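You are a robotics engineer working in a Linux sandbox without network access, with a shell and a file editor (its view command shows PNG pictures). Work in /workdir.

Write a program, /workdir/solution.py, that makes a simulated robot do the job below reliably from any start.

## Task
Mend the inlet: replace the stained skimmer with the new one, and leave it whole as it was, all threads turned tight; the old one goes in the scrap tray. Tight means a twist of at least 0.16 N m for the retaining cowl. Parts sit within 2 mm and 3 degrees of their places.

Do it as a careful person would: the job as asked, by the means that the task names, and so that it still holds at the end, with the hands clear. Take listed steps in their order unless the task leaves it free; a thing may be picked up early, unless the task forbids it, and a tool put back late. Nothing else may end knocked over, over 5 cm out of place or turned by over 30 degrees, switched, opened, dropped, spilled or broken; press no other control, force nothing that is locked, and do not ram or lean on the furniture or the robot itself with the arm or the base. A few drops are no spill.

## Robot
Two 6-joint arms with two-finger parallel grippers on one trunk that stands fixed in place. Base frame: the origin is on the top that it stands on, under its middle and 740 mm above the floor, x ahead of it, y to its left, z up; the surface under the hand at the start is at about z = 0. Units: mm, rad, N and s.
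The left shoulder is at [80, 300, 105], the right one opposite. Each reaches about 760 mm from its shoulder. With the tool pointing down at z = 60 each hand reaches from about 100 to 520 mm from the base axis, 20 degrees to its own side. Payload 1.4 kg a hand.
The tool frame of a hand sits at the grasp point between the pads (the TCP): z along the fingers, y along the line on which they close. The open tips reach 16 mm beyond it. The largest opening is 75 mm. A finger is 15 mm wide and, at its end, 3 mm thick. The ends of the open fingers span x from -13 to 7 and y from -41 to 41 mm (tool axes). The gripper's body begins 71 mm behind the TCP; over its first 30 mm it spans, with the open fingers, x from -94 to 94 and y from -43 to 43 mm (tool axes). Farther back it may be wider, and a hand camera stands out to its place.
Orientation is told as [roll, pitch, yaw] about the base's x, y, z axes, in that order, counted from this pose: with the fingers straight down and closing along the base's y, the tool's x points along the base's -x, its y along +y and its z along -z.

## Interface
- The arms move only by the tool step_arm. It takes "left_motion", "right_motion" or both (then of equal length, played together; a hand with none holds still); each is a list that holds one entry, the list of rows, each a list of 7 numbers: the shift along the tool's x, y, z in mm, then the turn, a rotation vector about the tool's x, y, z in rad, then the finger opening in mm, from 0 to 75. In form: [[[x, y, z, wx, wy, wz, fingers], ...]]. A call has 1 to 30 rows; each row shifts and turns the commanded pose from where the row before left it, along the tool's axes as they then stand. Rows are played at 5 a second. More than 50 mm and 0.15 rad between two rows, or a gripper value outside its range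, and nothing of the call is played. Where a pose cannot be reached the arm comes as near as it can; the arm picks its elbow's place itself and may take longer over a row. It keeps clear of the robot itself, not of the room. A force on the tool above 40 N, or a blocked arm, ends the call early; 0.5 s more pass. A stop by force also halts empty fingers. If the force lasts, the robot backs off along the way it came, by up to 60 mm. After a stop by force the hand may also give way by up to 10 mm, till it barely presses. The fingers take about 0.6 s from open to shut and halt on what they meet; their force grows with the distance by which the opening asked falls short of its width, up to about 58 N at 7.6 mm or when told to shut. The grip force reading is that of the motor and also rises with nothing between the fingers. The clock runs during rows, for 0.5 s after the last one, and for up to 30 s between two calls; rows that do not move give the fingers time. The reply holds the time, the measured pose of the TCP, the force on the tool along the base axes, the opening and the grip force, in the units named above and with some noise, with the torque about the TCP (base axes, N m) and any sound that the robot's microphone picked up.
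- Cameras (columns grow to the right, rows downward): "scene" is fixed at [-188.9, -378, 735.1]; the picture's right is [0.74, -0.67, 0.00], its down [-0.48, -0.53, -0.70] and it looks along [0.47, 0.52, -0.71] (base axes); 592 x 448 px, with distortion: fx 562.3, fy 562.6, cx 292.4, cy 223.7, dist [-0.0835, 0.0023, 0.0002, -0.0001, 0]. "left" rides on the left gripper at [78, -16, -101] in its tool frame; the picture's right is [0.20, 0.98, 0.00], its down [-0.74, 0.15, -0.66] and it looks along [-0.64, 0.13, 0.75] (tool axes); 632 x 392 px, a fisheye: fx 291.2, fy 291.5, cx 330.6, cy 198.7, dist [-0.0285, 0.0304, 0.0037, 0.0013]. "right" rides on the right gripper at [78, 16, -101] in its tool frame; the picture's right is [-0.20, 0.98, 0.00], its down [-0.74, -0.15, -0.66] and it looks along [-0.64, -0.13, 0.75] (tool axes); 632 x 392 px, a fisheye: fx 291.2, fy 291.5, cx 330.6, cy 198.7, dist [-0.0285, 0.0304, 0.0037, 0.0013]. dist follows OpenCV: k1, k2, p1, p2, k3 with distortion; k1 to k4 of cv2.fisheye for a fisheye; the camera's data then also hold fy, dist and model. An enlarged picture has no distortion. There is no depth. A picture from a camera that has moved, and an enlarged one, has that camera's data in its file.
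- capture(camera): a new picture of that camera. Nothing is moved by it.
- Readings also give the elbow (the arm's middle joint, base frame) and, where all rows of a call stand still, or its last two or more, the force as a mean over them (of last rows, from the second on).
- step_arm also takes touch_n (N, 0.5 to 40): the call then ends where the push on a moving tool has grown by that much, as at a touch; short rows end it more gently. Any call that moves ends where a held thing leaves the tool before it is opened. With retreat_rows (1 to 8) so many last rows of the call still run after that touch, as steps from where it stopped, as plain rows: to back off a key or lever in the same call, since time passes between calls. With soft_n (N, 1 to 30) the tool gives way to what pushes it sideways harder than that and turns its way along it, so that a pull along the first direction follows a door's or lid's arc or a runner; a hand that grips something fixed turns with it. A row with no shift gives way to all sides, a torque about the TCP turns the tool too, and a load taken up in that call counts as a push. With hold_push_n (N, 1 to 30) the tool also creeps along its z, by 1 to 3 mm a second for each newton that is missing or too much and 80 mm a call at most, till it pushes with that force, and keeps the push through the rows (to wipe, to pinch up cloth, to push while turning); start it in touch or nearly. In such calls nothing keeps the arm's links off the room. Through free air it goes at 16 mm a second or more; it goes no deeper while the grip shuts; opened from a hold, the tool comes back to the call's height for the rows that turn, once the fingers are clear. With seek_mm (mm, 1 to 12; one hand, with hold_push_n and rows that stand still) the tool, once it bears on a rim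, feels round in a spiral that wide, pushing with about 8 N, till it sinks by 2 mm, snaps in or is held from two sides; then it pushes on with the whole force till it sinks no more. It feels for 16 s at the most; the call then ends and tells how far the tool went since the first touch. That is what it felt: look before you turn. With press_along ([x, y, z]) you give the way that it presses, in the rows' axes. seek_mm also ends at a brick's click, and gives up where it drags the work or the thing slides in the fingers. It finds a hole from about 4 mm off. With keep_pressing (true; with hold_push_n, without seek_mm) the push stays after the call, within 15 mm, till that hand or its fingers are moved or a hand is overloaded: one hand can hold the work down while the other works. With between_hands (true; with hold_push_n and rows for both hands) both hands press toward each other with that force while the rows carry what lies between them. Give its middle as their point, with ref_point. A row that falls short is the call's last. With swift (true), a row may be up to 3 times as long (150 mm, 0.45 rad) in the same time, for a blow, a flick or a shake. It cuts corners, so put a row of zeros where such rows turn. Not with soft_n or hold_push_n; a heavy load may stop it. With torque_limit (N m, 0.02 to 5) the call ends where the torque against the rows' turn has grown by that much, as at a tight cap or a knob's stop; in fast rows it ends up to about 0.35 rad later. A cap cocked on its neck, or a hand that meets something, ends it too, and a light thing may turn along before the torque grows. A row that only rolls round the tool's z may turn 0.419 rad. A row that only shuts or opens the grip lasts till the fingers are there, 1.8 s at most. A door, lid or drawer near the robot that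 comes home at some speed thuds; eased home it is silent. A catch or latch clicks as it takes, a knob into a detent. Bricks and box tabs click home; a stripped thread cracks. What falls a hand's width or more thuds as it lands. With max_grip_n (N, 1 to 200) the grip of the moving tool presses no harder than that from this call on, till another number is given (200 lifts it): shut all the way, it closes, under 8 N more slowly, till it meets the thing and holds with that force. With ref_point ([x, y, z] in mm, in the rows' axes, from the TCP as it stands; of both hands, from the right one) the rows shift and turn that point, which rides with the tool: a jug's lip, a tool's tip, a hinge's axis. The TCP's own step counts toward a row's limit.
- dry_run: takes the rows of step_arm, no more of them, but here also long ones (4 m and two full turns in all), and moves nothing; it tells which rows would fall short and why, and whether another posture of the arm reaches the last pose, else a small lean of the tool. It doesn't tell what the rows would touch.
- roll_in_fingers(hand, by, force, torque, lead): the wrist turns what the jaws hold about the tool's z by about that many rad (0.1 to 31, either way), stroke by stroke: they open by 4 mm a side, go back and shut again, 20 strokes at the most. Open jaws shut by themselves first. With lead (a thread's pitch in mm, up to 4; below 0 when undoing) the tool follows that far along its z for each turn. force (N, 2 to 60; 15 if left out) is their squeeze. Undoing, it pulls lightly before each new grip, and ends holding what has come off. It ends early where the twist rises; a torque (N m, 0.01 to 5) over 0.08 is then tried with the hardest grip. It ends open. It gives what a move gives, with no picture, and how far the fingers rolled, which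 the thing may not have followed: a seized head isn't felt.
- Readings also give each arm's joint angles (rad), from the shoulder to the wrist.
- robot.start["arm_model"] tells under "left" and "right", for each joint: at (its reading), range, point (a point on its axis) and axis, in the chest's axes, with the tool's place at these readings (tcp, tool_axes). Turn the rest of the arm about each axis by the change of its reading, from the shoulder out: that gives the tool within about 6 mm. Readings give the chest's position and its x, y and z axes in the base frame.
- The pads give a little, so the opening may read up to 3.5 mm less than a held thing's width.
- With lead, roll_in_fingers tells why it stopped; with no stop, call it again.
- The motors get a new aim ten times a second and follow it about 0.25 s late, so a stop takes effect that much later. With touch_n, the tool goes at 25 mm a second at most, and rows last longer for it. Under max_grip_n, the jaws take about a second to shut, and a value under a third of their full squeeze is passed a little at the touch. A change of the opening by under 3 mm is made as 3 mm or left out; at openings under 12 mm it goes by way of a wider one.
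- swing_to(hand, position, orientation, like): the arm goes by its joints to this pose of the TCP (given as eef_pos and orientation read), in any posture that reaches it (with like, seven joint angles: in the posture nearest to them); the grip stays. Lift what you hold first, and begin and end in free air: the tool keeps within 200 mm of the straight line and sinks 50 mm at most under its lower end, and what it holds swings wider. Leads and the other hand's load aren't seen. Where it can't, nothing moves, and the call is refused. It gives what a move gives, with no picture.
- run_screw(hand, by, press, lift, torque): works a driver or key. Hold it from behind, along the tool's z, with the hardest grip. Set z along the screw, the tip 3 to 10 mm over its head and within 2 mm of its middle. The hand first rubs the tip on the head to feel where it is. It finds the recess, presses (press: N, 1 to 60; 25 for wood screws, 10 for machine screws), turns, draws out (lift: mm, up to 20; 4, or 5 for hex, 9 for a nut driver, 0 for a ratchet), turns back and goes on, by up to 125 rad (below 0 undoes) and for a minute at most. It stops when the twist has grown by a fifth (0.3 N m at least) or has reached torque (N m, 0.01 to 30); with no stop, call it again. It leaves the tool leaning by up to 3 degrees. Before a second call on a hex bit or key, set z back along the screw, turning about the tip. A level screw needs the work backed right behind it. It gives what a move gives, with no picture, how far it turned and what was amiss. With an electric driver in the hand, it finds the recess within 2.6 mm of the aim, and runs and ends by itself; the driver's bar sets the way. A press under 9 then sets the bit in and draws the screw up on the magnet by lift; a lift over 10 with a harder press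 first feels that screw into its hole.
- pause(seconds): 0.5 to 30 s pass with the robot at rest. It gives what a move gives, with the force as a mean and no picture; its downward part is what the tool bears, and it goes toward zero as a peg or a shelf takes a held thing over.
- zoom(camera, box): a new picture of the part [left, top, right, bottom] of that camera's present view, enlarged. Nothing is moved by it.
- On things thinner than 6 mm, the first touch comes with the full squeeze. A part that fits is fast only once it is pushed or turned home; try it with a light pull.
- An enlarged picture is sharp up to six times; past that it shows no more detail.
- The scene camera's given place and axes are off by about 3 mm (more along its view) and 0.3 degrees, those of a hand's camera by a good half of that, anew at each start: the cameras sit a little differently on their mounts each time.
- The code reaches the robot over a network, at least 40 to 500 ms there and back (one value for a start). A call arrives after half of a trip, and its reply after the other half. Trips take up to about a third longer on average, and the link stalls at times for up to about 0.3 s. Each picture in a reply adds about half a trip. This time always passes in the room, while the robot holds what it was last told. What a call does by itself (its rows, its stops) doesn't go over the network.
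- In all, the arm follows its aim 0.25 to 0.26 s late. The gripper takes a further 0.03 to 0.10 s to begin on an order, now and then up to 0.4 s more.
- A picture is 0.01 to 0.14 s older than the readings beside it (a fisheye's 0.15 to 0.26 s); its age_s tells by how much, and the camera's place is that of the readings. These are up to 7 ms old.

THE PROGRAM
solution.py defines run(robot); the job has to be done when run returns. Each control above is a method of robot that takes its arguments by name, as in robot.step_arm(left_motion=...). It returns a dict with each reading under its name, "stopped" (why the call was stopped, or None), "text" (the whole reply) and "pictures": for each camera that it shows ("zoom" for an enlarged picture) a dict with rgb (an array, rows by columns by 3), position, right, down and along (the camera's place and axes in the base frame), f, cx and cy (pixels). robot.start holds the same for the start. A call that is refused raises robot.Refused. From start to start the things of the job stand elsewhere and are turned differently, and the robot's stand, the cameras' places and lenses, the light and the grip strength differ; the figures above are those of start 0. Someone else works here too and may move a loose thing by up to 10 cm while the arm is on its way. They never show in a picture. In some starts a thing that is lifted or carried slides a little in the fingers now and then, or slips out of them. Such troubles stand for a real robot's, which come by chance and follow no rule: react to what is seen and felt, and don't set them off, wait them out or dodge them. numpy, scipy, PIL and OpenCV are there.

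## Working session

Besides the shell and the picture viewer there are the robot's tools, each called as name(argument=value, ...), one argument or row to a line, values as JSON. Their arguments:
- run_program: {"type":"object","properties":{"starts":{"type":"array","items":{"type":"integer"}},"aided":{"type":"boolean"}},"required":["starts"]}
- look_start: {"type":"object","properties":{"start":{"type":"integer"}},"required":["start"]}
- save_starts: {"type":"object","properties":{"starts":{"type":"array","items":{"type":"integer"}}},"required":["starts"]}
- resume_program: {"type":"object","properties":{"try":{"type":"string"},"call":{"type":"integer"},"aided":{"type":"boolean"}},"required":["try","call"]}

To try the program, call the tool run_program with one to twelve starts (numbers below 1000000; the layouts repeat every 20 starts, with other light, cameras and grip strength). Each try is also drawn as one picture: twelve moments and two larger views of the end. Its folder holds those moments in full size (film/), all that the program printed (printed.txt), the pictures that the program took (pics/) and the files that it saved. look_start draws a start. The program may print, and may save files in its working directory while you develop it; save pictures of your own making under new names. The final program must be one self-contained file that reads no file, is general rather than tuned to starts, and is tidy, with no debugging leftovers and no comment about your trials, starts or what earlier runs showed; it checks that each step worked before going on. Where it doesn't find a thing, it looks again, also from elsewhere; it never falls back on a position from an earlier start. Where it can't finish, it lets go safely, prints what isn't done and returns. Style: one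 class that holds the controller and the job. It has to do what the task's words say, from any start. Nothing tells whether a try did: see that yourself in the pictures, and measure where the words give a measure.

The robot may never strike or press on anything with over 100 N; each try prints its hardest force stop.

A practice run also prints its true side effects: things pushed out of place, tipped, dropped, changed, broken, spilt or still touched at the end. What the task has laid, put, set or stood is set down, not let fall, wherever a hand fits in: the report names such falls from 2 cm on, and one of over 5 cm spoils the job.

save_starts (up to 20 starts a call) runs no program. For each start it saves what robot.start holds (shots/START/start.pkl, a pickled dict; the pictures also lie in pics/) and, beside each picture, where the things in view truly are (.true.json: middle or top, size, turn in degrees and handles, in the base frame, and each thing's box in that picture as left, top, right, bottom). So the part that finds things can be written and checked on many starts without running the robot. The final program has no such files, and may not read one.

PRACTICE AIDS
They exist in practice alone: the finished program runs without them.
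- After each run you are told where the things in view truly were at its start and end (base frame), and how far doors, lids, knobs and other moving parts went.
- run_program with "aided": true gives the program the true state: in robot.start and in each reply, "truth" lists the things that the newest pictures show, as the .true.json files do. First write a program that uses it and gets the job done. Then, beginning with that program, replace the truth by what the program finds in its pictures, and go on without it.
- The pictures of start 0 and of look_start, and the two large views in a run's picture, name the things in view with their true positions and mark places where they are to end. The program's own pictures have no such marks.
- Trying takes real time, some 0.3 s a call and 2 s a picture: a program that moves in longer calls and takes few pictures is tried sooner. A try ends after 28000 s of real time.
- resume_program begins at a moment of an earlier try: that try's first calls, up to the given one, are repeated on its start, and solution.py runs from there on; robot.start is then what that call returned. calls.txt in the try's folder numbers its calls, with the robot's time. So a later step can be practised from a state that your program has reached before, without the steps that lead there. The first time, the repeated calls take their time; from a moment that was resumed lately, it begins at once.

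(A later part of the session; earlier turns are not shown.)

```bash
cd /workdir/dev; sed -n 520,1050p core5.py
```

```text
    def true_pose(self, hand, angles, errors):
        tool, axes, points = self.chain(hand, angles)
        masses = np.array([1.2, 1.0, 0.7, 0.9])
        centres = np.array([(points[1] + points[2]) / 2, (points[2] + points[3]) / 2, points[4], points[5] + 60 * tool[:3, 2]])
        angles = angles + errors[:6]
        for joint in (1, 2, 3):
            moment = masses[joint - 1:] @ (centres[joint - 1:] - points[joint])
            angles[joint] += errors[5 + joint] * np.cross(moment, -9.81e-3 * UP) @ axes[joint]
        return moved(self.chain(hand, angles)[0], [*errors[15:], 0])

    def solve(self, hand, goal, angles=None, as_read=False):
        """Joint angles for a pose and their least room to a limit. At the wrist's limit the tool leans instead."""
        arm = self.arm[hand]
        low, high = arm["range"][JOINTS].T
        highest = np.inf if as_read else high[WRIST] - self.wrist_reserve
        if angles is None:
            angles = np.r_[self.bearing(hand, goal[:3, 3]) * arm["axis"][0, 2], arm["at"][JOINTS[1:5]], 0.0]
        for _ in range(40):
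            tool, axes, points = self.chain(hand, angles)
            miss = gap(tool if as_read else self.true_pose(hand, angles, self.errors[hand]), goal) * np.repeat([1, 200], 3)
            slope = np.vstack([np.cross(axes, tool[:3, 3] - points).T, 200 * axes.T])
            step = np.linalg.solve(slope.T @ slope + np.eye(6), slope.T @ miss)
            if angles[WRIST] + step[WRIST] > highest:
                miss -= slope[:, WRIST] * (highest - angles[WRIST])
                slope[:3, WRIST] = 0
                step = np.linalg.solve(slope.T @ slope + np.eye(6), slope.T @ miss)
                step[WRIST] = highest - angles[WRIST]
            angles = angles + step / max(1.0, np.abs(step).max() / 0.35)
            if np.abs(step).max() < 2e-4:
                return angles, np.delete(np.minimum(angles - low, high - angles), WRIST).min()
        return angles, -1.0

    def bearing(self, hand, place):
        way = place - self.chest - self.arm[hand]["point"][0]
        return np.arctan2(way[1], way[0])

    def angles(self, hand):
        rounded = np.array(self.state[hand + "_joint angles"], float)[JOINTS]
        return self.solve(hand, self.reading(hand), rounded, as_read=True)[0]

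    def tool(self, hand):
        return self.true_pose(hand, self.angles(hand), self.errors[hand])

    def camera(self, hand, errors):
        return self.mount[hand] @ frame(errors[9:12], errors[12:15])

    def yaw(self, hand, pose):
        """A pose's yaw, counted so that it has no jump within the hand's range."""
        middle = -0.85 * SIDE[hand]
        return middle + wrap(heading(pose) - middle)

    # ---- what is where

    def where(self, name):
        if name in self.built:
            return self.poses[BLOCK] @ frame(UP * self.built[name])
        if name in self.held:
            hand, grip = self.held[name]
            return self.tool(hand) @ grip
        return self.poses[name]

    def load(self, hand):
        return next((name for name, (holder, _) in self.held.items() if holder == hand), None)

    def lose(self, name):
        """Notes that a part's pieces may now lie anywhere round where it was."""
        self.astray.update(dict.fromkeys(PARTS[name]["pieces"], self.where(name)[:3, 3]))
        for known in (self.held, self.built, self.poses):
            known.pop(name, None)

    def loose(self):
        return [name for name in self.poses if name in PARTS and name not in self.held and name not in self.built]

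    def hand_for(self, name):
        return self.hand_at[SCRAP if name == OLD else SPARES]

    def scrapped(self):
        return OLD in self.loose() and (np.abs(carry(inverse(self.poses[SCRAP]) @ self.poses[OLD], middle(OLD))) < [50, 40, 20]).all()

    def on_inlet(self, name):
        """The pose of a part that has dropped straight onto what is built."""
        pieces = sum(len(PARTS[part]["pieces"]) for part in self.built)
        return self.poses[BLOCK] @ frame(UP * (PARTS[COWL]["seat"] + THREAD_LENGTH if name == COWL else PARTS[NEW]["seat"] + FLANGE * pieces))

    def beneath(self, place):
        """The name of the block or tray that lies under a place, if any."""
        for name, half in ((BLOCK, (50, 50)), (SPARES, (62, 52)), (SCRAP, (62, 52))):
            if name in self.poses and (np.abs(carry(inverse(self.poses[name]), [*place[:2], 0])[:2]) < half).all():
                return name
        return None

    def ground(self, place):
        return {BLOCK: BLOCK_TOP, SPARES: TRAY_FLOOR, SCRAP: TRAY_FLOOR, None: 0.0}[self.beneath(place)]

    def obstacles(self, but=None, inside=None):
        """Upright prisms, each a pose, the half sides of a rectangle, a radius round that, and the height of the top.

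        A tray counts as solid, but for the one that the fingers are to work inside: there all beyond its walls does.
        """
        block = self.poses[BLOCK]
        prisms = [(block, (50, 50), 0, BLOCK_TOP)] + [(block, (0, 0), radius, top) for radius, top in BOSS_TIERS]
        for name in {*self.built, *self.poses} - {but, BLOCK, *self.held}:
            pose = self.where(name)
            if name in (SPARES, SCRAP):
                walls = ((82, 0, (20, 92)), (-82, 0, (20, 92)), (0, 72, (102, 20)), (0, -72, (102, 20)))
                prisms += [(pose @ frame([x, y, 0]), half, 0, TRAY_RIM) for x, y, half in (walls if name == inside else [(0, 0, (65, 55))])]
            elif stands(pose):
                prisms += [(pose, (0, 0), radius, pose[2, 3] + top) for radius, top in PARTS[name]["tiers"]]
            else:
                corners, centre = carry(pose, corner_rings(name)[:, :3]), carry(pose, middle(name))
                prisms.append((frame(centre), (0, 0), np.linalg.norm((corners - centre)[:, :2], axis=1).max(), corners[:, 2].max()))
        return prisms

    def hull(self, hand, opening, laden=True):
        """Points on the outside of the gripper and of what it holds, in tool axes."""
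        finger = FINGER + [0, opening / 2, 0]
        points = [finger, finger * [1, -1, 1], GRIPPER_BODY]
        for name, (holder, grip) in self.held.items():
            if holder == hand and laden:
                points += [carry(grip, ring(share * PARTS[name]["tiers"][0][0], 0, 16)[:, :3]) for share in (0.4, 1)]
                points.append(carry(grip, corner_rings(PARTS[name]["pieces"][0])[::2, :3]))
        return np.vstack(points)

    @staticmethod
    def distances(points, prisms):
        """How far each point is beside each prism, and how far above its top."""
        beside, above = [], []
        for pose, half, radius, top in prisms:
            out = np.abs(carry(inverse(pose), points)[:, :2]) - half
            beside.append(np.linalg.norm(np.maximum(out, 0), axis=1) + np.minimum(out.max(1), 0) - radius)
            above.append(points[:, 2] - top)
        return np.array(beside), np.array(above)

    def clearance(self, points, but=None, inside=None):
        trunk = [(frame(), (0, 0), 52, 70), (frame(), (0, 0), 35, 1000)]
        return np.maximum(*self.distances(points, self.obstacles(but, inside) + trunk)).min()

    def rise_to_clear(self, points, margin, but=None, inside=None):
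        """How far points have to go up to be clear by a margin of the table and of all that is on it."""
        beside, above = self.distances(points, self.obstacles(but, inside))
        return margin - min(points[:, 2].min() - TRAY_FLOOR * (inside in (SPARES, SCRAP)), above[beside < margin].min(initial=np.inf))

    def strain(self, hand, pose):
        """How badly an arm gets to a pose, in mm of clearance that it is worth."""
        angles, room = self.solve(hand, pose)
        return 100 * max(0.0, 0.15 - room) + 60 * tilt(inverse(pose) @ self.true_pose(hand, angles, self.errors[hand]))

    def choose_yaw(self, hand, places, name=None, wish=None, square_to=None):
        """The yaw with the most room for the hand, open round a part, at these places, and its merit in mm of clearance."""
        wish = self.yaw(hand, self.tool(hand)) if wish is None else wish
        hull, rated = self.hull(hand, PARTS[name]["opening"] if name else 75.0, laden=name not in self.held), []
        yaws = self.bearing(hand, places[0]) + steps(1.75, 0.175)
        if square_to is not None:
            yaws = np.unique(np.round((yaws - square_to) / (np.pi / 6))) * np.pi / 6 + square_to
        for yaw in yaws:
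            poses = [upright(place, yaw) for place in places]
            merit = min(14.0, *(self.clearance(carry(pose, hull), name, self.beneath(pose[:3, 3])) for pose in poses))
            merit -= sum(self.strain(hand, pose) for pose in poses)
            rated.append((merit - abs(yaw - wish), yaw, merit))
        return max(rated)[1:]

    # ---- moving

    def call(self, name, **arguments):
        reply = getattr(self.robot, name)(**arguments)
        self.state.update(reply)
        return reply

    def play(self, hand, rows, **options):
        """Plays rows and tells whether all were played."""
        for first in range(0, len(rows), 30):
            reply = self.call("step_arm", **{hand + "_motion": [rows[first:first + 30]]}, **options)
            self.mind_load(hand)
            if "out of reach" in reply["text"]:
                self.wrist_reserve = min(0.16, self.wrist_reserve + 0.03)
            if reply["stopped"] or "out of reach" in reply["text"]:
                return False
        return True

    def mind_load(self, hand):
        """Notices when the grip on a part has gone slack or the part has left the fingers."""
        name = self.load(hand)
        if name is None:
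            return
        slack = self.state[hand + "_grip_force"] < 5
        if slack:
            self.call("step_arm", **{hand + "_motion": [self.still(hand, 10)]})
        if self.state[hand + "_width"] < 2 * PARTS[name]["tiers"][0][0] - 12:
            if name in self.built:
                del self.held[name]
            else:
                self.lose(name)
            raise RuntimeError(f"the {name} slipped out of the fingers")
        if slack:
            raise RuntimeError(f"the grip on the {name} went slack")

    def still(self, hand, count):
        return [[0.0] * 6 + [self.opening[hand]]] * count

    def rows_through(self, hand, poses):
        rows, angles, last = [], self.angles(hand), self.reading(hand)
        for goal in poses:
            angles, room = self.solve(hand, goal, angles)
            if room < 0:
                raise RuntimeError(f"the {hand} hand cannot reach {np.round(goal[:3, 3])}")
            pose = self.chain(hand, angles)[0]
            step = gap(np.eye(4), inverse(last) @ pose)
            count = int(max(np.linalg.norm(step[:3]) / 48, np.linalg.norm(step[3:]) / 0.148)) + 1
            rows += [[*map(float, step / count), self.opening[hand]]] * count
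            last = pose
        return rows

    def between(self, hand, start, goal, pace):
        """Poses on the straight way to a goal, at most pace apart."""
        swing = self.yaw(hand, goal) - self.yaw(hand, start)
        way = gap(start, moved(goal, 0, -UP * swing))
        count = int(max(np.linalg.norm(way[:3]) / pace, np.hypot(swing, np.linalg.norm(way[3:])) / 0.13)) + 1
        return [moved(moved(start, way[:3] * share, way[3:] * share), 0, UP * swing * share)
                for share in np.arange(1, count + 1) / count]

    def rows_to(self, hand, goal, pace):
        return self.rows_through(hand, self.between(hand, self.tool(hand), goal, pace))

    def advance(self, hand, goal, pace):
        """Goes straight toward a pose. Slow moves, which are those near things, stop at a touch."""
        guard = {"touch_n": self.touch[hand]} if pace < 9 else {}
        for _ in range(3):
            if self.play(hand, self.rows_to(hand, goal, pace) + self.still(hand, 1), **guard):
                return
            if self.state["stopped"]:
                break
        raise RuntimeError(f"the {hand} hand does not get to {np.round(goal[:3, 3])}")

    def move(self, hand, goal, pace=20.0, within=None):
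        """Goes straight to a pose, and then corrects for the joints' friction till it is within so many mm."""
        before = np.array(self.state[hand + "_force"])
        self.advance(hand, goal, pace)
        goal = self.true_pose(hand, self.solve(hand, goal, self.angles(hand))[0], self.errors[hand])
        for _ in range(5 if within else 0):
            miss = gap(self.tool(hand), goal)
            if np.linalg.norm(miss[:3]) < within and np.linalg.norm(miss[3:]) < 0.012 * within + 0.004:
                break
            if (before - self.state[hand + "_force"]) @ unit(miss[:3]) > self.touch[hand]:
                raise RuntimeError(f"something is in the way of the {hand} hand")
            self.advance(hand, moved(self.tool(hand), 0.8 * miss[:3], 0.8 * miss[3:]), pace)

    def safe_height(self, hand, pose, margin):
        return pose[2, 3] + self.rise_to_clear(carry(pose, self.hull(hand, max(self.opening[hand], self.state[hand + "_width"]))), margin)

    def travel(self, hand, goal, margin=7.0):
        """Goes up, over what is in the way and down to a pose. A held part is kept low, by this margin."""
        margin, pace, floor = (margin, 10.0, 0.0) if self.load(hand) else (10.0, 20.0, 90.0)
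        for _ in range(3):
            start = self.tool(hand)
            poses = [start] + self.between(hand, start, goal, pace)
            heights = np.array([max(floor, self.safe_height(hand, pose, margin)) for pose in poses])
            heights[[0, -1]] = np.maximum(heights[[0, -1]], [start[2, 3], goal[2, 3]])
            heights = np.minimum(np.maximum.accumulate(heights), np.maximum.accumulate(heights[::-1])[::-1])
            order = np.arange(len(poses))
            heights = (heights - 0.8 * pace * np.abs(order - order[:, None])).max(1)
            poses = [moved(pose, UP * (height - pose[2, 3])) for pose, height in zip(poses, heights)]
            if heights[0] > start[2, 3] + 2:
                self.move(hand, poses[0], 0.6 * pace, 2.0)
            if self.play(hand, self.rows_through(hand, poses[1:]) + self.still(hand, 1)):
                break
        else:
            raise RuntimeError(f"the {hand} hand does not get to {np.round(goal[:3, 3])}")
        if heights[-1] > goal[2, 3] + 1:
            self.move(hand, goal, 0.6 * pace)

    def grip(self, hand, opening, force=200.0):
        self.opening[hand] = float(opening)
        self.play(hand, self.still(hand, 6 if opening == 0 else 4), max_grip_n=float(force))

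    def rest(self, hand):
        goal = upright([self.poses[BLOCK][0, 3] - 30, 300 * SIDE[hand], 130], 0.0)
        if np.linalg.norm(gap(self.tool(hand), goal)[:3]) > 15:
            self.travel(hand, goal)

    def make_way_for(self, hand):
        self.rest("left" if hand == "right" else "right")

    def hover(self, hand, place, wish=0.0):
        """Brings a hand's camera over a place, as near as the room allows. Tells whether the arm gets there."""
        place = np.array([np.clip(place[0], 165, self.poses[BLOCK][0, 3] + 20), place[1], 100 if self.load(hand) else 135])
        yaw, merit = self.choose_yaw(hand, [place], wish=wish)
        if merit > -15:
            self.make_way_for(hand)
            self.opening[hand] = 0.0 if self.load(hand) else 75.0
            self.travel(hand, upright(place, yaw))
        return merit > -15

    # ---- seeing

    def scene(self):
        picture = self.call("capture", camera="scene")["pictures"]["scene"]
        return as_view(picture, camera_pose(picture))

    def view(self, hand, points=None):
        """A picture of a hand's camera, enlarged round the points if any are given. The gripper is masked."""
        camera = self.camera(hand, self.errors[hand])
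        eye = self.tool(hand) @ camera
        if points is None:
            picture = self.call("capture", camera=hand)["pictures"][hand]
        else:
            pixels = project(self.lens[hand], carry(inverse(eye), points))
            size = np.array(self.lens[hand]["rgb"].shape[1::-1])
            low = np.clip(pixels.min(0), 0, size - 60)
            high = np.clip(pixels.max(0), low + 60, size)
            picture = self.call("zoom", camera=hand, box=[float(edge) for edge in (*low, *high)])["pictures"]["zoom"]
        view = as_view(picture, eye)
        finger = np.vstack([FINGER, FINGER + [0, 1, 1.7]]) + [0, self.state[hand + "_width"] / 2, 0]
        for piece in (finger, finger * [1, -1, 1], grid([7], steps(64, 16), [-64, -101])):
            pixels = project(view, carry(inverse(camera), piece))
            cv2.fillConvexPoly(view["free"], cv2.convexHull(np.clip(pixels, -3000, 3000).astype(np.int32)), 0)
        return view

    def model(self, view, name):
        """A function that gives the edges of a thing that show in a view if it has a certain pose."""
        carried = [(self.where(part)[:3, 3], part) for part in self.held if part != name and part not in self.built]

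        def edges(pose):
            eye = carry(inverse(pose), view["eye"][:3, 3])
            curve = edges_of(name, eye)
            hiding = [(carry(inverse(pose), foot), part) for foot, part in carried]
            if name == BLOCK:
                hiding += [(UP * height, part) for part, height in self.built.items()]
            for foot, part in hiding:
                for radius, top in PARTS[part]["tiers"]:
                    curve = curve[~behind_cylinder(eye, curve[:, :3], foot, radius + 2, top + 2)]
            return curve if len(curve) else edges_of(name, eye)
        return edges

    def fit(self, view, name, guess, reach, spread, swing=0.0, axis=UP):
        """A thing's pose in a view and its covariance, or None if it is not near the guess."""
        pose, on_edge, covariance = spot(view, self.model(view, name), guess, reach, 0.6 if name in PARTS else 2.5, spread, swing, axis)
        share, count = (0.45, 30) if name in PARTS else (0.6, 20) if name == BLOCK else (0.65, 45) if name == SPARES else (0.75, 30)
        doubtful = name in PARTS and PARTS[name]["pieces"][0] in self.astray
        if (doubtful or name in (OLD, NEW)) and not colours_match(view, name, pose) or doubtful and on_edge.mean() < 0.62:
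            return None, None
        return (pose, covariance) if on_edge.mean() > share and on_edge.sum() >= count else (None, None)

    def scan(self, view, name, centre, reach):
        """Likely poses of a thing anywhere within reach of a place, the best first."""
        grain, period = {BLOCK: (3.5, np.pi / 2), SPARES: (6.0, np.pi), SCRAP: (6.0, np.pi)}.get(name, (1.6, 0.01))
        tile = 15 * grain
        places = grid(steps(reach, tile), steps(reach, tile), [0]) + [*centre[:2], 0]
        poses = [frame(place + UP * (self.ground(place) if name in PARTS else 0), UP * yaw)
                 for place in places for yaw in np.arange(0, period, grain / 28)]
        shifts = grid(steps(7 * grain, grain), steps(7 * grain, grain), [0])
        found = []
        for score, pose in sweep(view, self.model(view, name), poses, shifts, grain):
            taken = [other for other in found if abs(wrap(heading(pose) - heading(other), period)) < 0.35]
            taken += [self.poses[BLOCK]] if name in (SPARES, SCRAP) else []
            if score > 0.2 and all(np.linalg.norm(pose[:2, 3] - other[:2, 3]) > 15 * grain for other in taken):
                found.append(pose)
        return found[:4]

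    @staticmethod
    def surroundings(name, pose, reach):
        """Points round a thing that a picture of it should take in."""
        radius, top = (PARTS[name]["tiers"][0][0], PARTS[name]["tiers"][-1][1]) if name in PARTS else \
            (68, BLOCK_TOP) if name == BLOCK else (82, TRAY_RIM)
        return carry(pose, np.vstack([ring(radius + reach, height, 12)[:, :3] for height in (0, top)]))

    def observe(self, hand, name, guess=None, reach=8.0):
        """Looks closely at where a thing should stand and notes its pose if it is there."""
        name = BLOCK if name in self.built else name
        guess = self.where(name) if guess is None else guess
        view = self.view(hand, self.surroundings(name, guess, reach))
        if name in PARTS:
            pose, _ = self.fit(view, name, guess, reach, [2, 2, 2, 0.01, 0.01, 1e-4])
        else:
            pose, _ = self.fit(view, name, guess, reach, [3, 3, 2.5, 0.002, 0.002, 0.05], swing=0.15)
        if pose is None or abs(pose[2, 3] - guess[2, 3]) > (6 if name in PARTS else 9):
            return False
        self.poses[name] = frame(pose[:3, 3], UP * heading(pose))
        return True

    def search_here(self, hand, name, centre, reach):
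        guesses = self.scan(self.view(hand), name, centre, reach)
        if name not in PARTS:
            return any(self.observe(hand, name, guess, 12.0) for guess in guesses)
        guesses = [frame([*guess[:2, 3], self.ground(guess[:3, 3])]) for guess in guesses]
        return any(self.observe(hand, name, guess) for guess in guesses + [self.on_inlet(name)] * bool(self.astray))

    def find(self, hand, name, near=None, reach=130.0):
        """Makes sure of where a thing is: first where it was, then round there, then from other places."""
        name = BLOCK if name in self.built else name
        if name in self.poses and self.observe(hand, name, reach=12.0):
            return
        centre = (self.where(name) if near is None else near)[:3, 3]
        if self.tool(hand)[2, 3] > 85 and np.linalg.norm((self.tool(hand)[:3, 3] - centre)[:2]) < 80 and self.search_here(hand, name, centre, reach):
            return
        for x, y in ((0, 0), (-50, 70), (-50, -70), (-110, 0), (20, 50), (20, -50)):
            if self.hover(hand, centre + [x, y, 0]) and self.search_here(hand, name, centre, reach):
                return
        if name in self.loose():
            self.lose(name)
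        raise RuntimeError(f"the {name} is not to be seen standing anywhere")

    def measure_grip(self, name):
        """Measures how a part sits in the fingers now. Tells whether that is still as they took it."""
        hand, guess = self.held[name][0], self.where(name)
        view = self.view(hand, self.surroundings(name, guess, 8.0))
        for reach, swing in ((4.0, 0.06), (14.0, 0.45)):
            pose, _ = self.fit(view, name, guess, reach, [2, 2, 2, 0.01, 0.05, 1e-4], swing, axis=(0, 1, 0))
            if pose is not None:
                grip = inverse(self.tool(hand)) @ pose
                self.held[name] = (hand, grip)
                return np.abs(grip[:3, 3] - UP * PARTS[name]["grasp"]).max() < PARTS[name]["play"] and tilt(grip) < 0.09
        return False

    def check_grip(self, name):
        if not self.measure_grip(name):
            raise RuntimeError(f"the {name} has slid in the fingers")
        return self.where(name)

    def on_block(self, hand, name, guess):
        """A part's pose relative to the block, or None if it is not near the guess."""
        self.find(hand, BLOCK)
        guess = self.poses[BLOCK] @ guess
        view = self.view(hand, self.surroundings(name, guess, 8.0))
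        for reach, swing in ((5.0, 0.0), (10.0, 0.2)):
            pose, _ = self.fit(view, name, guess, reach, [2, 2, 2, 0.06, 0.06, 1e-4], swing, inverse(guess)[:3, :3] @ view["eye"][:3, 0])
            if pose is not None:
                return inverse(self.poses[BLOCK]) @ pose
        return None

    def seated(self, hand, name):
        seat = frame(UP * PARTS[name]["seat"])
        pose = self.on_block(hand, name, seat)
        return pose is not None and np.linalg.norm(pose[:3, 3] - seat[:3, 3]) < 2.2 and tilt(pose) < 0.04

    # ---- finding the inlet and learning the arms' errors

    def find_camera_mount(self, hand):
        """Corrects the camera's place on its hand by the outline of the fingers."""
        half = FINGER_OUTLINE + [0, self.state[hand + "_width"] / 2, 0]
        pieces = ((0, 1, 12, 0.1), (1, 2, 3, 0.2), (3, 4, 5, 0.2), (4, 5, 14, 0.1))
        finger = np.vstack([line(half[a], half[b], count, margin, (LIGHT, -1, 1)) for a, b, count, margin in pieces])
        curve = np.vstack([finger, finger * [1, -1, 1, 1, -1, 1, 1, -1, 1]])
        view = as_view(self.lens[hand], self.mount[hand])
        view["layers"][LIGHT] = view["rgb"][..., 1] / 100.0
        shifts = grid(steps(5, 0.5), steps(5, 0.5), [0]) @ self.mount[hand][:3, :3].T
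        pose = sweep(view, lambda _: curve, [np.eye(4)], shifts, 0.8)[0][1]
        pose, on_edge, _ = fit_edges(view, curve, pose, np.array([3.0] * 3 + [1e-5] * 3), (5, 3, 3))
        if on_edge.mean() > 0.6:
            self.mount[hand] = inverse(pose) @ self.mount[hand]

    def find_inlet(self):
        """Finds the block with its cowl in the scene picture. Both arms are then made to agree with this place."""
        for _ in range(3):
            view = self.scene()
            block, cowl = self.model(view, BLOCK), self.model(view, COWL)
            seat = frame(UP * self.built[COWL])

            def inlet(pose):
                return np.vstack([block(pose)[::2], cowl(pose @ seat)[::2] + np.r_[seat[:3, 3], np.zeros(6)]])

            poses = [frame([x, y, 0], UP * yaw) for x, y in grid(np.arange(150, 440, 45.0), steps(225, 45.0)) for yaw in steps(0.7, 0.175)]
            score, pose = sweep(view, inlet, poses, grid(steps(21, 3.0), steps(21, 3.0), [0]), 3.0)[0]
            if score > 0.45:
                self.poses[BLOCK] = pose
                return
        raise RuntimeError("the inlet is not to be seen")

    def sight(self, hand, reach):
        """The block's pose before the camera and its covariance, however wrong the arm's readings are."""
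        guess = self.poses[BLOCK]
        view = self.view(hand, self.surroundings(BLOCK, guess, reach))
        pose, covariance = self.fit(view, BLOCK, guess, reach, [10, 10, 7, 0.06, 0.06, 0.06], swing=0.15)
        return None if pose is None else (self.angles(hand), inverse(view["eye"]) @ pose, covariance)

    def learn(self, hand, sightings):
        """Fits the arm's errors and the block's heading to sightings. Gives the worst miss in standard deviations."""
        noise = np.diag([0.6] * 3 + [0.0025] * 3) ** 2
        weights = [np.linalg.cholesky(np.linalg.inv(noise + 4 * covariance)).T for _, _, covariance in sightings]

        def block(v):
            return frame([*self.poses[BLOCK][:2, 3], 0], UP * (heading(self.poses[BLOCK]) + v[-1]))

        def misses(v):
            errors = v[:-1] * ARM_SPREAD
            seen = [self.true_pose(hand, angles, errors) @ self.camera(hand, errors) @ pose for angles, pose, _ in sightings]
            return np.concatenate([weight @ gap(np.eye(4), inverse(pose) @ block(v)) for weight, pose in zip(weights, seen)] + [v])

        fit = least_squares(misses, np.r_[self.errors[hand] / ARM_SPREAD, 0], max_nfev=8)
        self.errors[hand], self.poses[BLOCK] = fit.x[:-1] * ARM_SPREAD, block(fit.x)
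        return np.abs(fit.fun[:6 * len(sightings)]).max()

    def calibrate(self, hand):
        for _ in range(3):
            sightings, worst = [], 0.0
            for x, y, z, yaw in STATIONS:
                place = self.poses[BLOCK][:3, 3] * [1, 1, 0] + [x, y * SIDE[hand], z]
                place[0] = max(place[0], 165.0)
                self.travel(hand, upright(place, yaw * SIDE[hand]))
                self.touch[hand] = float(np.clip(10 + 2 * np.linalg.norm(self.state[hand + "_force"]), self.touch[hand], 35))
                sighting = self.sight(hand, 12.0 if sightings else 35.0)
                if sighting is None:
                    for guess in self.scan(self.view(hand), BLOCK, self.poses[BLOCK][:3, 3], 150.0):
                        before, self.poses[BLOCK] = self.poses[BLOCK], guess
                        sighting = self.sight(hand, 12.0)
                        if sighting:
                            sightings = []
                            break
                        self.poses[BLOCK] = before
                if sighting:
                    sightings.append(sighting)
                    worst = self.learn(hand, sightings)
            if len(sightings) >= len(STATIONS) - 1 and worst < 5:
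                return
        raise RuntimeError(f"the {hand} hand gets no steady view of the block")

    def survey(self, hand):
        """Learns an arm's errors and finds out which tray stands on its side."""
        for each in SIDE:
            self.rest(each)
        self.calibrate(hand)
        for tray in (SCRAP, SPARES):
            if tray not in self.hand_at:
                with suppress(RuntimeError):
                    self.find(hand, tray, moved(self.poses[BLOCK], [-10, 175 * SIDE[hand], 0]))
                    self.hand_at[tray] = hand
                    return
        raise RuntimeError(f"no tray is to be seen on the {hand}")

    # ---- taking and placing

    def straddle(self, hand, name, yaw=None):
```

```bash
cd /workdir/dev; sed -n 1050,1572p core5.py
```

```text
    def straddle(self, hand, name, yaw=None):
        """Brings the open fingers down on either side of a part, looking at it all the way."""
        part = PARTS[name]
        low, high = part["grasp"], part["tiers"][-1][1] + TIPS + 12

        def above(height):
            return upright(self.where(name)[:3, 3] + UP * height, turn)

        self.make_way_for(hand)
        for _ in range(5):
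            if name == NEW and self.beneath(self.poses[NEW][:3, 3]) == SPARES:
                self.find_spare()
            first, turn = self.where(name)[:3, 3], yaw
            self.opening[hand] = part["opening"]
            if yaw is None:
                guide = UPPER if name == UPPER else self.beneath(first)
                turn = self.choose_yaw(hand, [first + UP * low, first + UP * (low + 25)], name, None, heading(self.where(guide)) if guide else None)[0]
            self.travel(hand, above(high))
            self.find(hand, name)
            for height, within in ((low + 13, 1.3), (low, 1.0)):
                if np.linalg.norm(self.where(name)[:3, 3] - first) > 10:
                    break
                self.move(hand, above(height), 8.0, within)
                if not self.observe(hand, name, reach=5.0):
                    break
            else:
                if np.linalg.norm(gap(self.tool(hand), above(low))[:3]) > 1.3:
                    self.move(hand, above(low), 4.0, 1.0)
                return
        raise RuntimeError(f"the fingers do not get round the {name}")

    def clasp(self, hand, name, force=200.0):
        self.grip(hand, 0, force)
        if not -5 < self.state[hand + "_width"] - 2 * PARTS[name]["tiers"][0][0] < 0.3:
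            self.grip(hand, PARTS[name]["opening"])
            raise RuntimeError(f"the fingers did not shut on the {name}")
        tool = self.tool(hand)
        self.held[name] = (hand, inverse(tool) @ frame(self.where(name)[:3, 3], UP * heading(tool)))

    def release(self, name):
        hand = self.held[name][0]
        self.poses[name] = frame(self.where(name)[:3, 3], UP * heading(self.where(name)))
        del self.held[name]
        self.grip(hand, PARTS[name]["opening"])
        if name in self.built:
            del self.poses[name]

    def holding(self, name, foot, yaw):
        """The tool's pose that puts a held part upright with its foot at a place."""
        return frame(foot, UP * yaw) @ inverse(self.held[name][1])

    def spacer_held(self, name):
        """Tells whether the white ring's lower edge shows where a lifted stack has its foot."""
        pose = self.where(name)
        view = self.view(self.held[name][0], self.surroundings(name, pose, 8.0))
        arc = ring(19, 0, 120)[:, :3]
        arc = arc[arc[:, :2] @ unit(carry(inverse(pose), view["eye"][:3, 3])[:2]) > 13]
        pixels = project(view, carry(inverse(view["eye"]) @ pose, [arc - 1.8 * UP, arc + 2.5 * UP]))
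        below, above = view["layers"][LIGHT].ravel()[pixel_index(view, pixels)].mean(1)
        return above - below > 0.3

    def raise_off(self, name):
        """Lifts a held part straight off what it stands on."""
        hand, foot = self.held[name][0], self.where(name)[:3, 3]
        yaw = self.yaw(hand, self.tool(hand))
        self.built.pop(name, None)
        self.poses.pop(name, None)
        self.move(hand, self.holding(name, foot + 5.5 * UP, yaw), 1.5, 1.3)
        self.check_grip(name)
        if PARTS[name]["pieces"][:2] == STACK[:2] and not self.spacer_held(name):
            raise RuntimeError(f"the {SPACER} stayed behind")
        rise = self.safe_height(hand, self.holding(name, foot, yaw), 7.0) - self.holding(name, foot, yaw)[2, 3]
        for height in np.linspace(5.5, rise, int(np.ceil(max(0, rise - 9) / 25)) + 1)[1:]:
            self.move(hand, self.holding(name, foot + height * UP, yaw), 4.0, 1.5)
            self.check_grip(name)

    def pick(self, name):
        hand = self.hand_for(name)
        self.straddle(hand, name)
        self.clasp(hand, name)
        self.raise_off(name)

    def touch_down(self, name, foot, yaw, press):
        hand = self.held[name][0]
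        self.play(hand, self.rows_to(hand, self.holding(name, foot - 2 * UP, yaw), 0.8), touch_n=5.0)
        self.play(hand, self.still(hand, 6), hold_push_n=press)

    def set_down(self, name, foot):
        """Stands a held part on the table or in a tray."""
        hand = self.held[name][0]
        yaw = self.choose_yaw(hand, [foot + UP * PARTS[name]["grasp"]], name)[0]
        self.travel(hand, self.holding(name, foot + 12 * UP, yaw))
        self.measure_grip(name)
        self.move(hand, self.holding(name, foot + 5 * UP, yaw), 3.0, 1.5)
        for _ in range(3):
            self.touch_down(name, foot, yaw, 5.0)
            if self.where(name)[2, 3] < foot[2] + 4.5:
                break
        else:
            raise RuntimeError(f"something is in the way of the {name}")
        self.release(name)
        standing = self.observe(hand, name, frame(foot, UP * yaw))
        self.withdraw(hand, name)
        if not standing:
            self.lose(name)
            raise RuntimeError(f"the {name} does not stand where it was put")

    def withdraw(self, hand, name):
        tool, foot = self.tool(hand), self.where(name)[:3, 3]
        self.move(hand, upright([*tool[:2, 3], foot[2] + PARTS[name]["tiers"][0][1] + TIPS + 8], self.yaw(hand, tool)), 8.0)

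    def free_place(self, name, view=None):
        """A place on the near side of the block where a held part and the open hand have room, and where a view shows nothing."""
        block, radius = self.poses[BLOCK][:3, 3], PARTS[name]["tiers"][0][0]
        first, wish = (125.0, -0.5) if name == COWL else (100.0, 0.2)
        toward = np.arctan2(-block[1], -block[0])
        rated = []
        for distance, angle in grid(first + np.arange(0, 61, 15.0), toward + steps(1.2, 0.15)):
            foot = np.array([block[0] + distance * np.cos(angle), block[1] + distance * np.sin(angle), 0.0])
            room = self.clearance(ring(radius, 0, 12, foot[:2])[:, :3] - 100 * UP, name)
            clutter = 0.0 if view is None else 200 * unevenness(view, foot + grid(steps(radius + 15, 3), steps(radius + 15, 3), [10]))
            rated.append((min(room, 45.0) - clutter - 0.2 * distance - 12 * abs(angle - toward - wish), tuple(foot)))
        hands = {self.held[name][0], self.hand_for(name)}
        for _, foot in sorted(rated, reverse=True)[:30]:
            if all(self.choose_yaw(hand, [foot + UP * PARTS[name]["grasp"]], name)[1] > 9 for hand in hands):
                return np.array(foot)
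        raise RuntimeError(f"there is no free place for the {name}")

    def seat(self, name, height, yaw=None):
        """Lowers a held part over what is built and presses it onto its seat, which is at this height."""
        hand = self.held[name][0]
        top = max([BOSS_TIERS[-1][1]] + [level + PARTS[part]["tiers"][-1][1] for part, level in self.built.items()])
        if yaw is None:
            axis = self.poses[BLOCK][:3, 3]
            yaw = self.choose_yaw(hand, [axis + UP * (level + PARTS[name]["grasp"]) for level in (height, top + 7)], name)[0]
        for _ in range(4):
            axis = self.poses[BLOCK][:3, 3]
            self.travel(hand, self.holding(name, axis + UP * (top + 7), yaw))
            self.find(hand, BLOCK)
            if np.linalg.norm(self.poses[BLOCK][:2, 3] - axis[:2]) < 15:
                break
        levels = [level for level in (top + 4, top - 13, top - 35) if level > height + 10] + [height + 7, height + 5]
        for level in levels:
            self.check_grip(name)
            goal = self.holding(name, self.poses[BLOCK][:3, 3] + UP * level, yaw)
            self.move(hand, goal, 3.0, 0.6 if level < height + 6 else 1.0)
            self.observe(hand, BLOCK, reach=5.0)
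        foot = self.poses[BLOCK][:3, 3] + UP * height
        self.check_grip(name)
        self.touch_down(name, foot, yaw, 8.0)
        for attempt in range(3):
            self.observe(hand, BLOCK, reach=5.0)
            foot = self.poses[BLOCK][:3, 3] + UP * height
            if abs(self.check_grip(name)[2, 3] - foot[2] + 1.5) < 3.3:
                return
            self.play(hand, self.still(hand, 8), hold_push_n=10.0, **({"seek_mm": 4.0} if attempt else {}))
        raise RuntimeError(f"the {name} does not go down onto its seat")

    def fit_part(self, name):
        hand = self.hand_for(name)
        self.pick(name)
        self.seat(name, PARTS[name]["seat"])
        self.release(name)
        seated = self.seated(hand, name)
        self.withdraw(hand, name)
        if not seated:
            self.lose(name)
            raise RuntimeError(f"the {name} does not sit in its place")
        del self.poses[name]
        self.built[name] = PARTS[name]["seat"]

    # ---- the cowl's thread

    def stroke_ends(self, hand):
        bearing = self.bearing(hand, self.poses[BLOCK][:3, 3])
        return bearing - 1.72, bearing + 1.72

    def turn_cowl(self, angle, pace, **options):
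        """Turns the held cowl about the inlet's axis, following the thread. Gives the angle that the hand turned."""
        hand, foot = self.held[COWL][0], self.where(COWL)[:3, 3]
        start = self.yaw(hand, self.tool(hand))
        turns = np.linspace(0, angle, int(abs(angle) / pace) + 2)[1:]
        poses = [self.holding(COWL, foot + UP * THREAD_PITCH * turn / (2 * np.pi), start + turn) for turn in turns]
        self.play(hand, self.rows_through(hand, poses) + self.still(hand, 1), **options)
        return self.yaw(hand, self.tool(hand)) - start

    def regrip_cowl(self, hand, yaw, force=200.0):
        if COWL in self.held:
            self.release(COWL)
        self.move(hand, upright(self.where(COWL)[:3, 3] + UP * PARTS[COWL]["grasp"], yaw), 10.0)
        self.find(hand, BLOCK)
        self.move(hand, upright(self.where(COWL)[:3, 3] + UP * PARTS[COWL]["grasp"], yaw), 10.0, 1.2)
        self.clasp(hand, COWL, force)

    def cowl_rise(self, hand):
        """Measures how far the cowl stands above its seat."""
        pose = self.on_block(hand, COWL, frame(UP * self.built[COWL]))
        if pose is None:
            raise RuntimeError(f"the {COWL} is not to be seen on the block")
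        self.built[COWL] = pose[2, 3]
        return pose[2, 3] - PARTS[COWL]["seat"]

    def unscrew_cowl(self, hand):
        """Turns the cowl till its thread has run out and it follows a light lift."""
        self.straddle(hand, COWL, self.stroke_ends(hand)[0])
        for number in range(12):
            start, end = self.stroke_ends(hand)
            if number:
                self.regrip_cowl(hand, start)
            else:
                self.clasp(hand, COWL)
            self.unscrewed += self.turn_cowl(end - start, 0.13)
            if self.unscrewed > 2 * np.pi * THREAD_LENGTH / THREAD_PITCH + 0.5:
                tool = self.tool(hand)
                self.move(hand, moved(tool, 4 * UP), 0.8, 1.2)
                if self.cowl_rise(hand) > THREAD_LENGTH + 1.5:
                    del self.built[COWL]
                    self.check_grip(COWL)
                    self.raise_off(COWL)
                    return
                self.move(hand, tool, 0.8, 1.0)
            self.cowl_rise(hand)
        raise RuntimeError(f"the {COWL} does not come off")

    def screw_cowl(self, hand):
        if COWL in self.built:
            self.straddle(hand, COWL, self.stroke_ends(hand)[1])
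            self.clasp(hand, COWL, TURNING_GRIP)
        else:
            self.pick(COWL)
            self.seat(COWL, PARTS[COWL]["seat"] + THREAD_LENGTH, self.stroke_ends(hand)[1])
            self.built[COWL] = self.where(COWL)[2, 3] - self.poses[BLOCK][2, 3]
        for number in range(12):
            end, start = self.stroke_ends(hand)
            if number:
                self.regrip_cowl(hand, start, TURNING_GRIP if number < 7 else 200.0)
            stopped = self.turn_cowl(end - start, 0.08, torque_limit=0.25) > end - start + 0.06
            if self.cowl_rise(hand) < 1.2 and (stopped or number >= 7) and self.tighten_cowl(hand):
                self.release(COWL)
                self.withdraw(hand, COWL)
                return
        raise RuntimeError(f"the {COWL} does not get tight")

    def tighten_cowl(self, hand):
        """Turns on in small steps till the twist is well over what is asked, or begins to carry the block along."""
        self.regrip_cowl(hand, self.stroke_ends(hand)[1] - 1.0)
        before = None
        for _ in range(24):
            self.play(hand, [[0.0, 0.0, 0.0, 0.0, 0.0, 0.03, 0.0]] + self.still(hand, 1))
            self.find(hand, BLOCK)
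            before = heading(self.poses[BLOCK]) if before is None else before
            twist, dragged = self.state[hand + "_torque"][2], wrap(before - heading(self.poses[BLOCK]))
            if twist > 0.55 or twist > 0.25 and dragged > 0.015:
                return True
        return False

    # ---- putting things right after a slip

    def suspects(self, view, piece):
        """Places in a view where the middle of a piece may be: at round things and at things of its colour."""
        centre, eye = self.astray[piece], view["eye"][:3, 3]
        rounds = [carry(pose, middle(piece)) for pose in self.scan(view, piece, centre, 190.0)]
        marks = sum(zip_longest(rounds, islice(blobs(view, piece, centre, 260.0), 4)), ())
        places = []
        for mark in (mark for mark in marks if mark is not None):
            ray = eye + (mark - eye) * (eye[2] - np.arange(80.0, 0, -2)[:, None]) / (eye[2] - mark[2])
            places.append(next(point for point in ray if point[2] < self.ground(point) + middle(piece)[2] + 6))
        taken = []
        for place in [*places, carry(self.on_inlet(piece), middle(piece))]:
            match = of_hue(view, piece, place + grid(steps(15, 3), steps(15, 3), [0]))
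            if match.sum() > 20 and place[0] < self.poses[BLOCK][0, 3] + 90 and all(np.linalg.norm(place - other) > 9 for other in taken):
                taken.append(place)
                yield place

    def credible(self, view, piece, pose):
        """Tells whether a piece could lie so: it has its colour there, is above the table and is not where another is known to be."""
        others = [carry(self.where(name), middle(part) + UP * FLANGE * number)
                  for name in (*self.built, *self.loose()) for number, part in enumerate(PARTS[name]["pieces"])]
        apart = piece == COWL or all(np.linalg.norm(carry(pose, middle(piece)) - other) > 6 for other in others)
        return apart and carry(pose, corner_rings(piece)[:, :3])[:, 2].min() > -10 and colours_match(view, piece, pose)

    def close_view(self, hand, piece, centre):
        return self.view(hand, centre + np.vstack([np.eye(3), -np.eye(3)]) * (PIECES[piece]["tiers"][0][0] * 1.5 + 18))

    def gather_clues(self, hand, piece):
        """Ways in which a piece may lie, each as score, piece, pose and the view that shows it."""
        clues = []
        for place in self.suspects(self.view(hand), piece):
            view = self.close_view(hand, piece, place)
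            clues += [(score, piece, pose, view) for score, pose in tumbled(view, piece, place, 12.0)
                      if score > 0.3 and self.credible(view, piece, pose)][:3]
            if any(score > 0.55 for score, *_ in clues):
                break
        return clues

    def confirm(self, hand, clues):
        """Notes the poses of those pieces whose clues hold from this new side, the surest first."""
        found = []
        for score, piece, pose, earlier in clues:
            view = self.close_view(hand, piece, carry(pose, middle(piece)))
            again, seen = polish(view, piece, pose, 8.0)
            pose = triangulate(piece, [(earlier, pose), (view, seen)])
            if again > 0.3 and score + again > 0.8 and pose is not None:
                found.append((score + again, piece, pose, view))
        for _, piece, pose, view in sorted(found, key=lambda clue: -clue[0]):
            if piece in self.astray and self.credible(view, piece, pose):
                height = carry(pose, corner_rings(piece)[:, :3])[:, 2].min() - self.ground(carry(pose, middle(piece)))
                pose = moved(pose, -UP * height * (abs(height) < 5))
                self.poses[piece] = frame(pose[:3, 3]) if stands(pose) else pose
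                del self.astray[piece]

    def seek(self):
        """Looks round for the pieces that are astray, till all are found or one that was found has to be taken up first."""
        clues = []
        for number, yaw in enumerate([0.0, -1.3, 0.8, -2.4] * 4):
            if not self.astray or number > 3 and self.awkward():
                return
            piece, centre = next(iter(self.astray.items()))
            place = clues[0][2][:3, 3] if number % 2 and clues else centre + [*ROUND[number // 2], 0]
            hand = self.hand_at[SPARES if place[1] * SIDE[self.hand_at[SPARES]] > -70 else SCRAP]
            if not self.hover(hand, place, yaw * SIDE[hand]):
                continue
            self.observe(hand, BLOCK)
            for name, part in PARTS.items():
                if len(part["pieces"]) > 1 and {*part["pieces"]} <= {*self.astray} and self.search_here(hand, name, centre, 190.0):
                    self.astray = {piece: place for piece, place in self.astray.items() if piece not in part["pieces"]}
            self.confirm(hand, [clue for clue in clues if clue[1] in self.astray][:10])
            clues = sorted((clue for piece in self.astray for clue in self.gather_clues(hand, piece)), key=lambda clue: -clue[0])

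    def awkward(self):
        """The loose parts that their hand cannot take as they lie, or that lie on the block or on something else."""
        names = []
        for name in self.loose():
            foot = self.poses[name][:3, 3]
            if name == OLD and self.scrapped():
                continue
            if (not stands(self.poses[name]) or foot[2] > TRAY_FLOOR + 4
                    or self.choose_yaw(self.hand_for(name), [foot + UP * PARTS[name]["grasp"]], name)[1] < 0):
                names.append(name)
        return names

    def rate_slanted(self, hand, pose, hull, name):
        """The merit of a pose of the hand by the room round it. The leaflet leans back behind the block."""
        points = carry(pose, hull)
        leaflet = self.poses[BLOCK][0, 3] + 70 - (points @ [1, 0, -0.3]).max()
        return 3 * min(6.0, leaflet, self.clearance(points, name, self.beneath(pose[:3, 3]))) - self.strain(hand, pose)

    def holds_on(self, name):
        """Ways to take a part however it lies, each as merit, name, hand and the tool's pose. The best lean toward its upright."""
        pose = self.poses[name]
        centre, hull = carry(pose, middle(PARTS[name]["pieces"][0])), self.hull(None, PARTS[name]["opening"])
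        for yaw, slant in grid(np.arctan2(pose[1, 2], pose[0, 2]) + np.arange(12) * np.pi / 6, steps(SLANT, SLANT / 5)):
            tool = upright(centre, yaw) @ frame(turn=[0, slant, 0]) @ frame([0, 0, 5 - TIPS])
            rise = max(0.0, self.rise_to_clear(carry(tool, hull), 1.5, name, self.beneath(centre)))
            if abs(tool[:3, 1] @ pose[:3, 2]) < 0.2 and rise < 12:
                tool = moved(tool, UP * min(rise, 8.0))
                cost = 5 * max(0.0, rise - 4.5) + 25 * np.arccos(np.clip(-tool[:3, 2] @ pose[:3, 2], -1, 0.98)) + 4 * abs(slant)
                merits = {hand: self.rate_slanted(hand, tool, hull, name) for hand in SIDE}
                yield from ((merit - cost, name, hand, tool) for hand, merit in merits.items() if merit > -12)

    def take_up(self, name, hand, tool):
        """Takes a part with the tool at this pose. What lies close by may be moved too, and is to be looked for anew."""
        pose = self.poses[name]
        self.make_way_for(hand)
        self.opening[hand] = PARTS[name]["opening"]
        self.travel(hand, moved(tool, 40 * UP))
        self.move(hand, moved(tool, 15 * UP), 8.0, 1.5)
        for other in self.loose():
            if np.linalg.norm(self.poses[other][:3, 3] - pose[:3, 3]) < 45:
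                self.lose(other)
        with suppress(RuntimeError):
            self.move(hand, tool, 3.0, 1.5)
        self.held[name] = (hand, inverse(self.tool(hand)) @ pose)
        self.grip(hand, 0)
        self.astray = {piece: place for piece, place in self.astray.items() if piece not in PARTS[name]["pieces"]}

    def unload(self, name):
        """Puts whatever a hand holds of a part on a free place, as nearly upright as the hand can lean, to be looked at anew."""
        hand, grip = self.held[name]
        tool = self.tool(hand)
        self.move(hand, moved(tool, UP * max(10.0, self.safe_height(hand, tool, 20.0) - tool[2, 3])), 4.0)
        foot, hull, rated = self.free_place(name, self.scene()), self.hull(hand, PARTS[name]["opening"]), []
        wanted = np.arctan2(grip[0, 2], -grip[2, 2])
        for yaw, slant in grid(self.bearing(hand, foot) + steps(2.1, 0.3), np.clip(wanted, -SLANT, SLANT) * np.linspace(0, 1, 6)):
            tool = upright(foot, yaw) @ frame(turn=[0, slant, 0])
            tool = moved(tool, foot - carry(tool @ grip, middle(name)))
            tool = moved(tool, -UP * carry(tool, hull)[:, 2].min())
            turning = abs(yaw - self.yaw(hand, self.tool(hand)))
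            rated.append((self.rate_slanted(hand, tool, hull, name) - 25 * abs(wanted - slant) - 0.5 * turning, tool))
        tool = max(rated, key=lambda item: item[0])[1]
        self.travel(hand, moved(tool, 30 * UP), 20.0)
        for _ in range(2):
            self.play(hand, self.rows_to(hand, moved(tool, -UP), 2.0), touch_n=5.0)
        self.play(hand, self.still(hand, 6), hold_push_n=5.0, press_along=[*map(float, -tool[2, :3])])
        self.lose(name)
        self.grip(hand, PARTS[name]["opening"])
        self.move(hand, moved(self.tool(hand), 50 * UP), 8.0)

    def empty_hands(self):
        for name in list(self.held):
            if name in self.built:
                self.release(name)
            else:
                self.unload(name)

    def check_inlet(self):
        """Tells whether the uppermost of the open inlet's parts still sits in its place."""
        if COWL in self.built or not self.built:
            return True
        hand, top = self.hand_at[SPARES], max(self.built, key=self.built.get)
        if any(self.hover(hand, self.poses[BLOCK][:3, 3], yaw * SIDE[hand]) and self.seated(hand, top) for yaw in (0.0, -1.3)):
            return True
        self.lose(top)
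        return False

    def recover(self):
        """Empties the hands, finds what has fallen and stands it where it can be taken again."""
        for _ in range(14):
            self.empty_hands()
            self.seek()
            holds = [hold for name in self.awkward() for hold in self.holds_on(name)]
            if holds:
                self.take_up(*max(holds, key=lambda hold: hold[0])[1:])
            elif self.astray or self.awkward():
                raise RuntimeError(f"the {' and the '.join([*self.astray, *self.awkward()])} cannot be got at")
            elif self.check_inlet():
                return
        raise RuntimeError("the parts cannot all be stood up")

    # ---- the job

    def find_spare(self):
        hand = self.hand_at[SPARES]
        self.make_way_for(hand)
        self.travel(hand, upright(self.poses[SPARES][:3, 3] * [1, 1, 0] + [-20, 0, 110], 0.0))
        self.find(hand, SPARES)
        self.find(hand, NEW, None if NEW in self.poses else self.poses[SPARES])

    def remove_cowl(self):
        if COWL in self.built:
            self.unscrew_cowl(self.hand_for(COWL))
            self.set_down(COWL, self.free_place(COWL))

    def remove_stack(self):
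        if UPPER in self.built:
            self.pick(UPPER)
            self.set_down(UPPER, self.free_place(UPPER))

    def scrap_skimmer(self):
        if self.scrapped():
            return
        hand = self.hand_for(OLD)
        self.pick(OLD)
        for _ in range(4):
            centre = self.poses[SCRAP][:3, 3] * [1, 1, 0]
            yaw = self.choose_yaw(hand, [centre + UP * (TRAY_FLOOR + PARTS[OLD]["grasp"])], OLD, wish=0.0)[0]
            self.travel(hand, self.holding(OLD, centre + 40 * UP, yaw))
            self.find(hand, SCRAP)
            if np.linalg.norm(self.poses[SCRAP][:2, 3] - centre[:2]) < 20:
                break
        self.set_down(OLD, self.poses[SCRAP][:3, 3] + UP * TRAY_FLOOR)
        self.find(hand, SCRAP)
        if not self.scrapped():
            raise RuntimeError(f"the {OLD} is not in the {SCRAP}")

    def build(self, *pieces):
        """Fits those of the pieces that are not on the block, in their order."""
        for piece in pieces:
            for name in self.loose():
                if PARTS[name]["pieces"][0] == piece:
                    self.fit_part(name)

    def close_inlet(self):
        self.build(NEW, *STACK)
        self.screw_cowl(self.hand_for(COWL))

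    def insist(self, step):
        """Does a step. After trouble things are put right, and it is tried again."""
        for attempt in range(TRIES):
            try:
                if attempt:
                    self.recover()
                return step()
            except RuntimeError as trouble:
                if attempt == TRIES - 1:
                    raise
                print(f"Trying again: {trouble}.")

    def let_go(self):
        for _ in range(2):
            with suppress(RuntimeError, self.robot.Refused):
                self.empty_hands()
        for hand in SIDE:
            with suppress(RuntimeError, self.robot.Refused):
                if BLOCK in self.poses and not self.load(hand):
                    self.rest(hand)

    def mend(self):
        plan = [("find the inlet", self.find_inlet),
                ("look round with the right hand", lambda: self.survey("right")),
                ("look round with the left hand", lambda: self.survey("left")),
                ("find the new skimmer", self.find_spare),
                ("take the cowl off", self.remove_cowl),
                ("take the rings and cones off", self.remove_stack),
                ("put the stained skimmer in the scrap tray", self.scrap_skimmer),
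                ("fit the new skimmer", lambda: self.build(NEW)),
                ("fit the rings and cones", lambda: self.build(NEW, *STACK)),
                ("screw the cowl on tight", self.close_inlet)]
        for hand in SIDE:
            self.find_camera_mount(hand)
        try:
            while plan:
                self.insist(plan[0][1])
                plan.pop(0)
        except (RuntimeError, self.robot.Refused) as trouble:
            print(f"Stopped: {trouble}. Not done: {'; '.join(words for words, _ in plan)}.")
        self.let_go()
        if not plan:
            print("The inlet is mended.")


def run(robot):
    InletJob(robot).mend()
```

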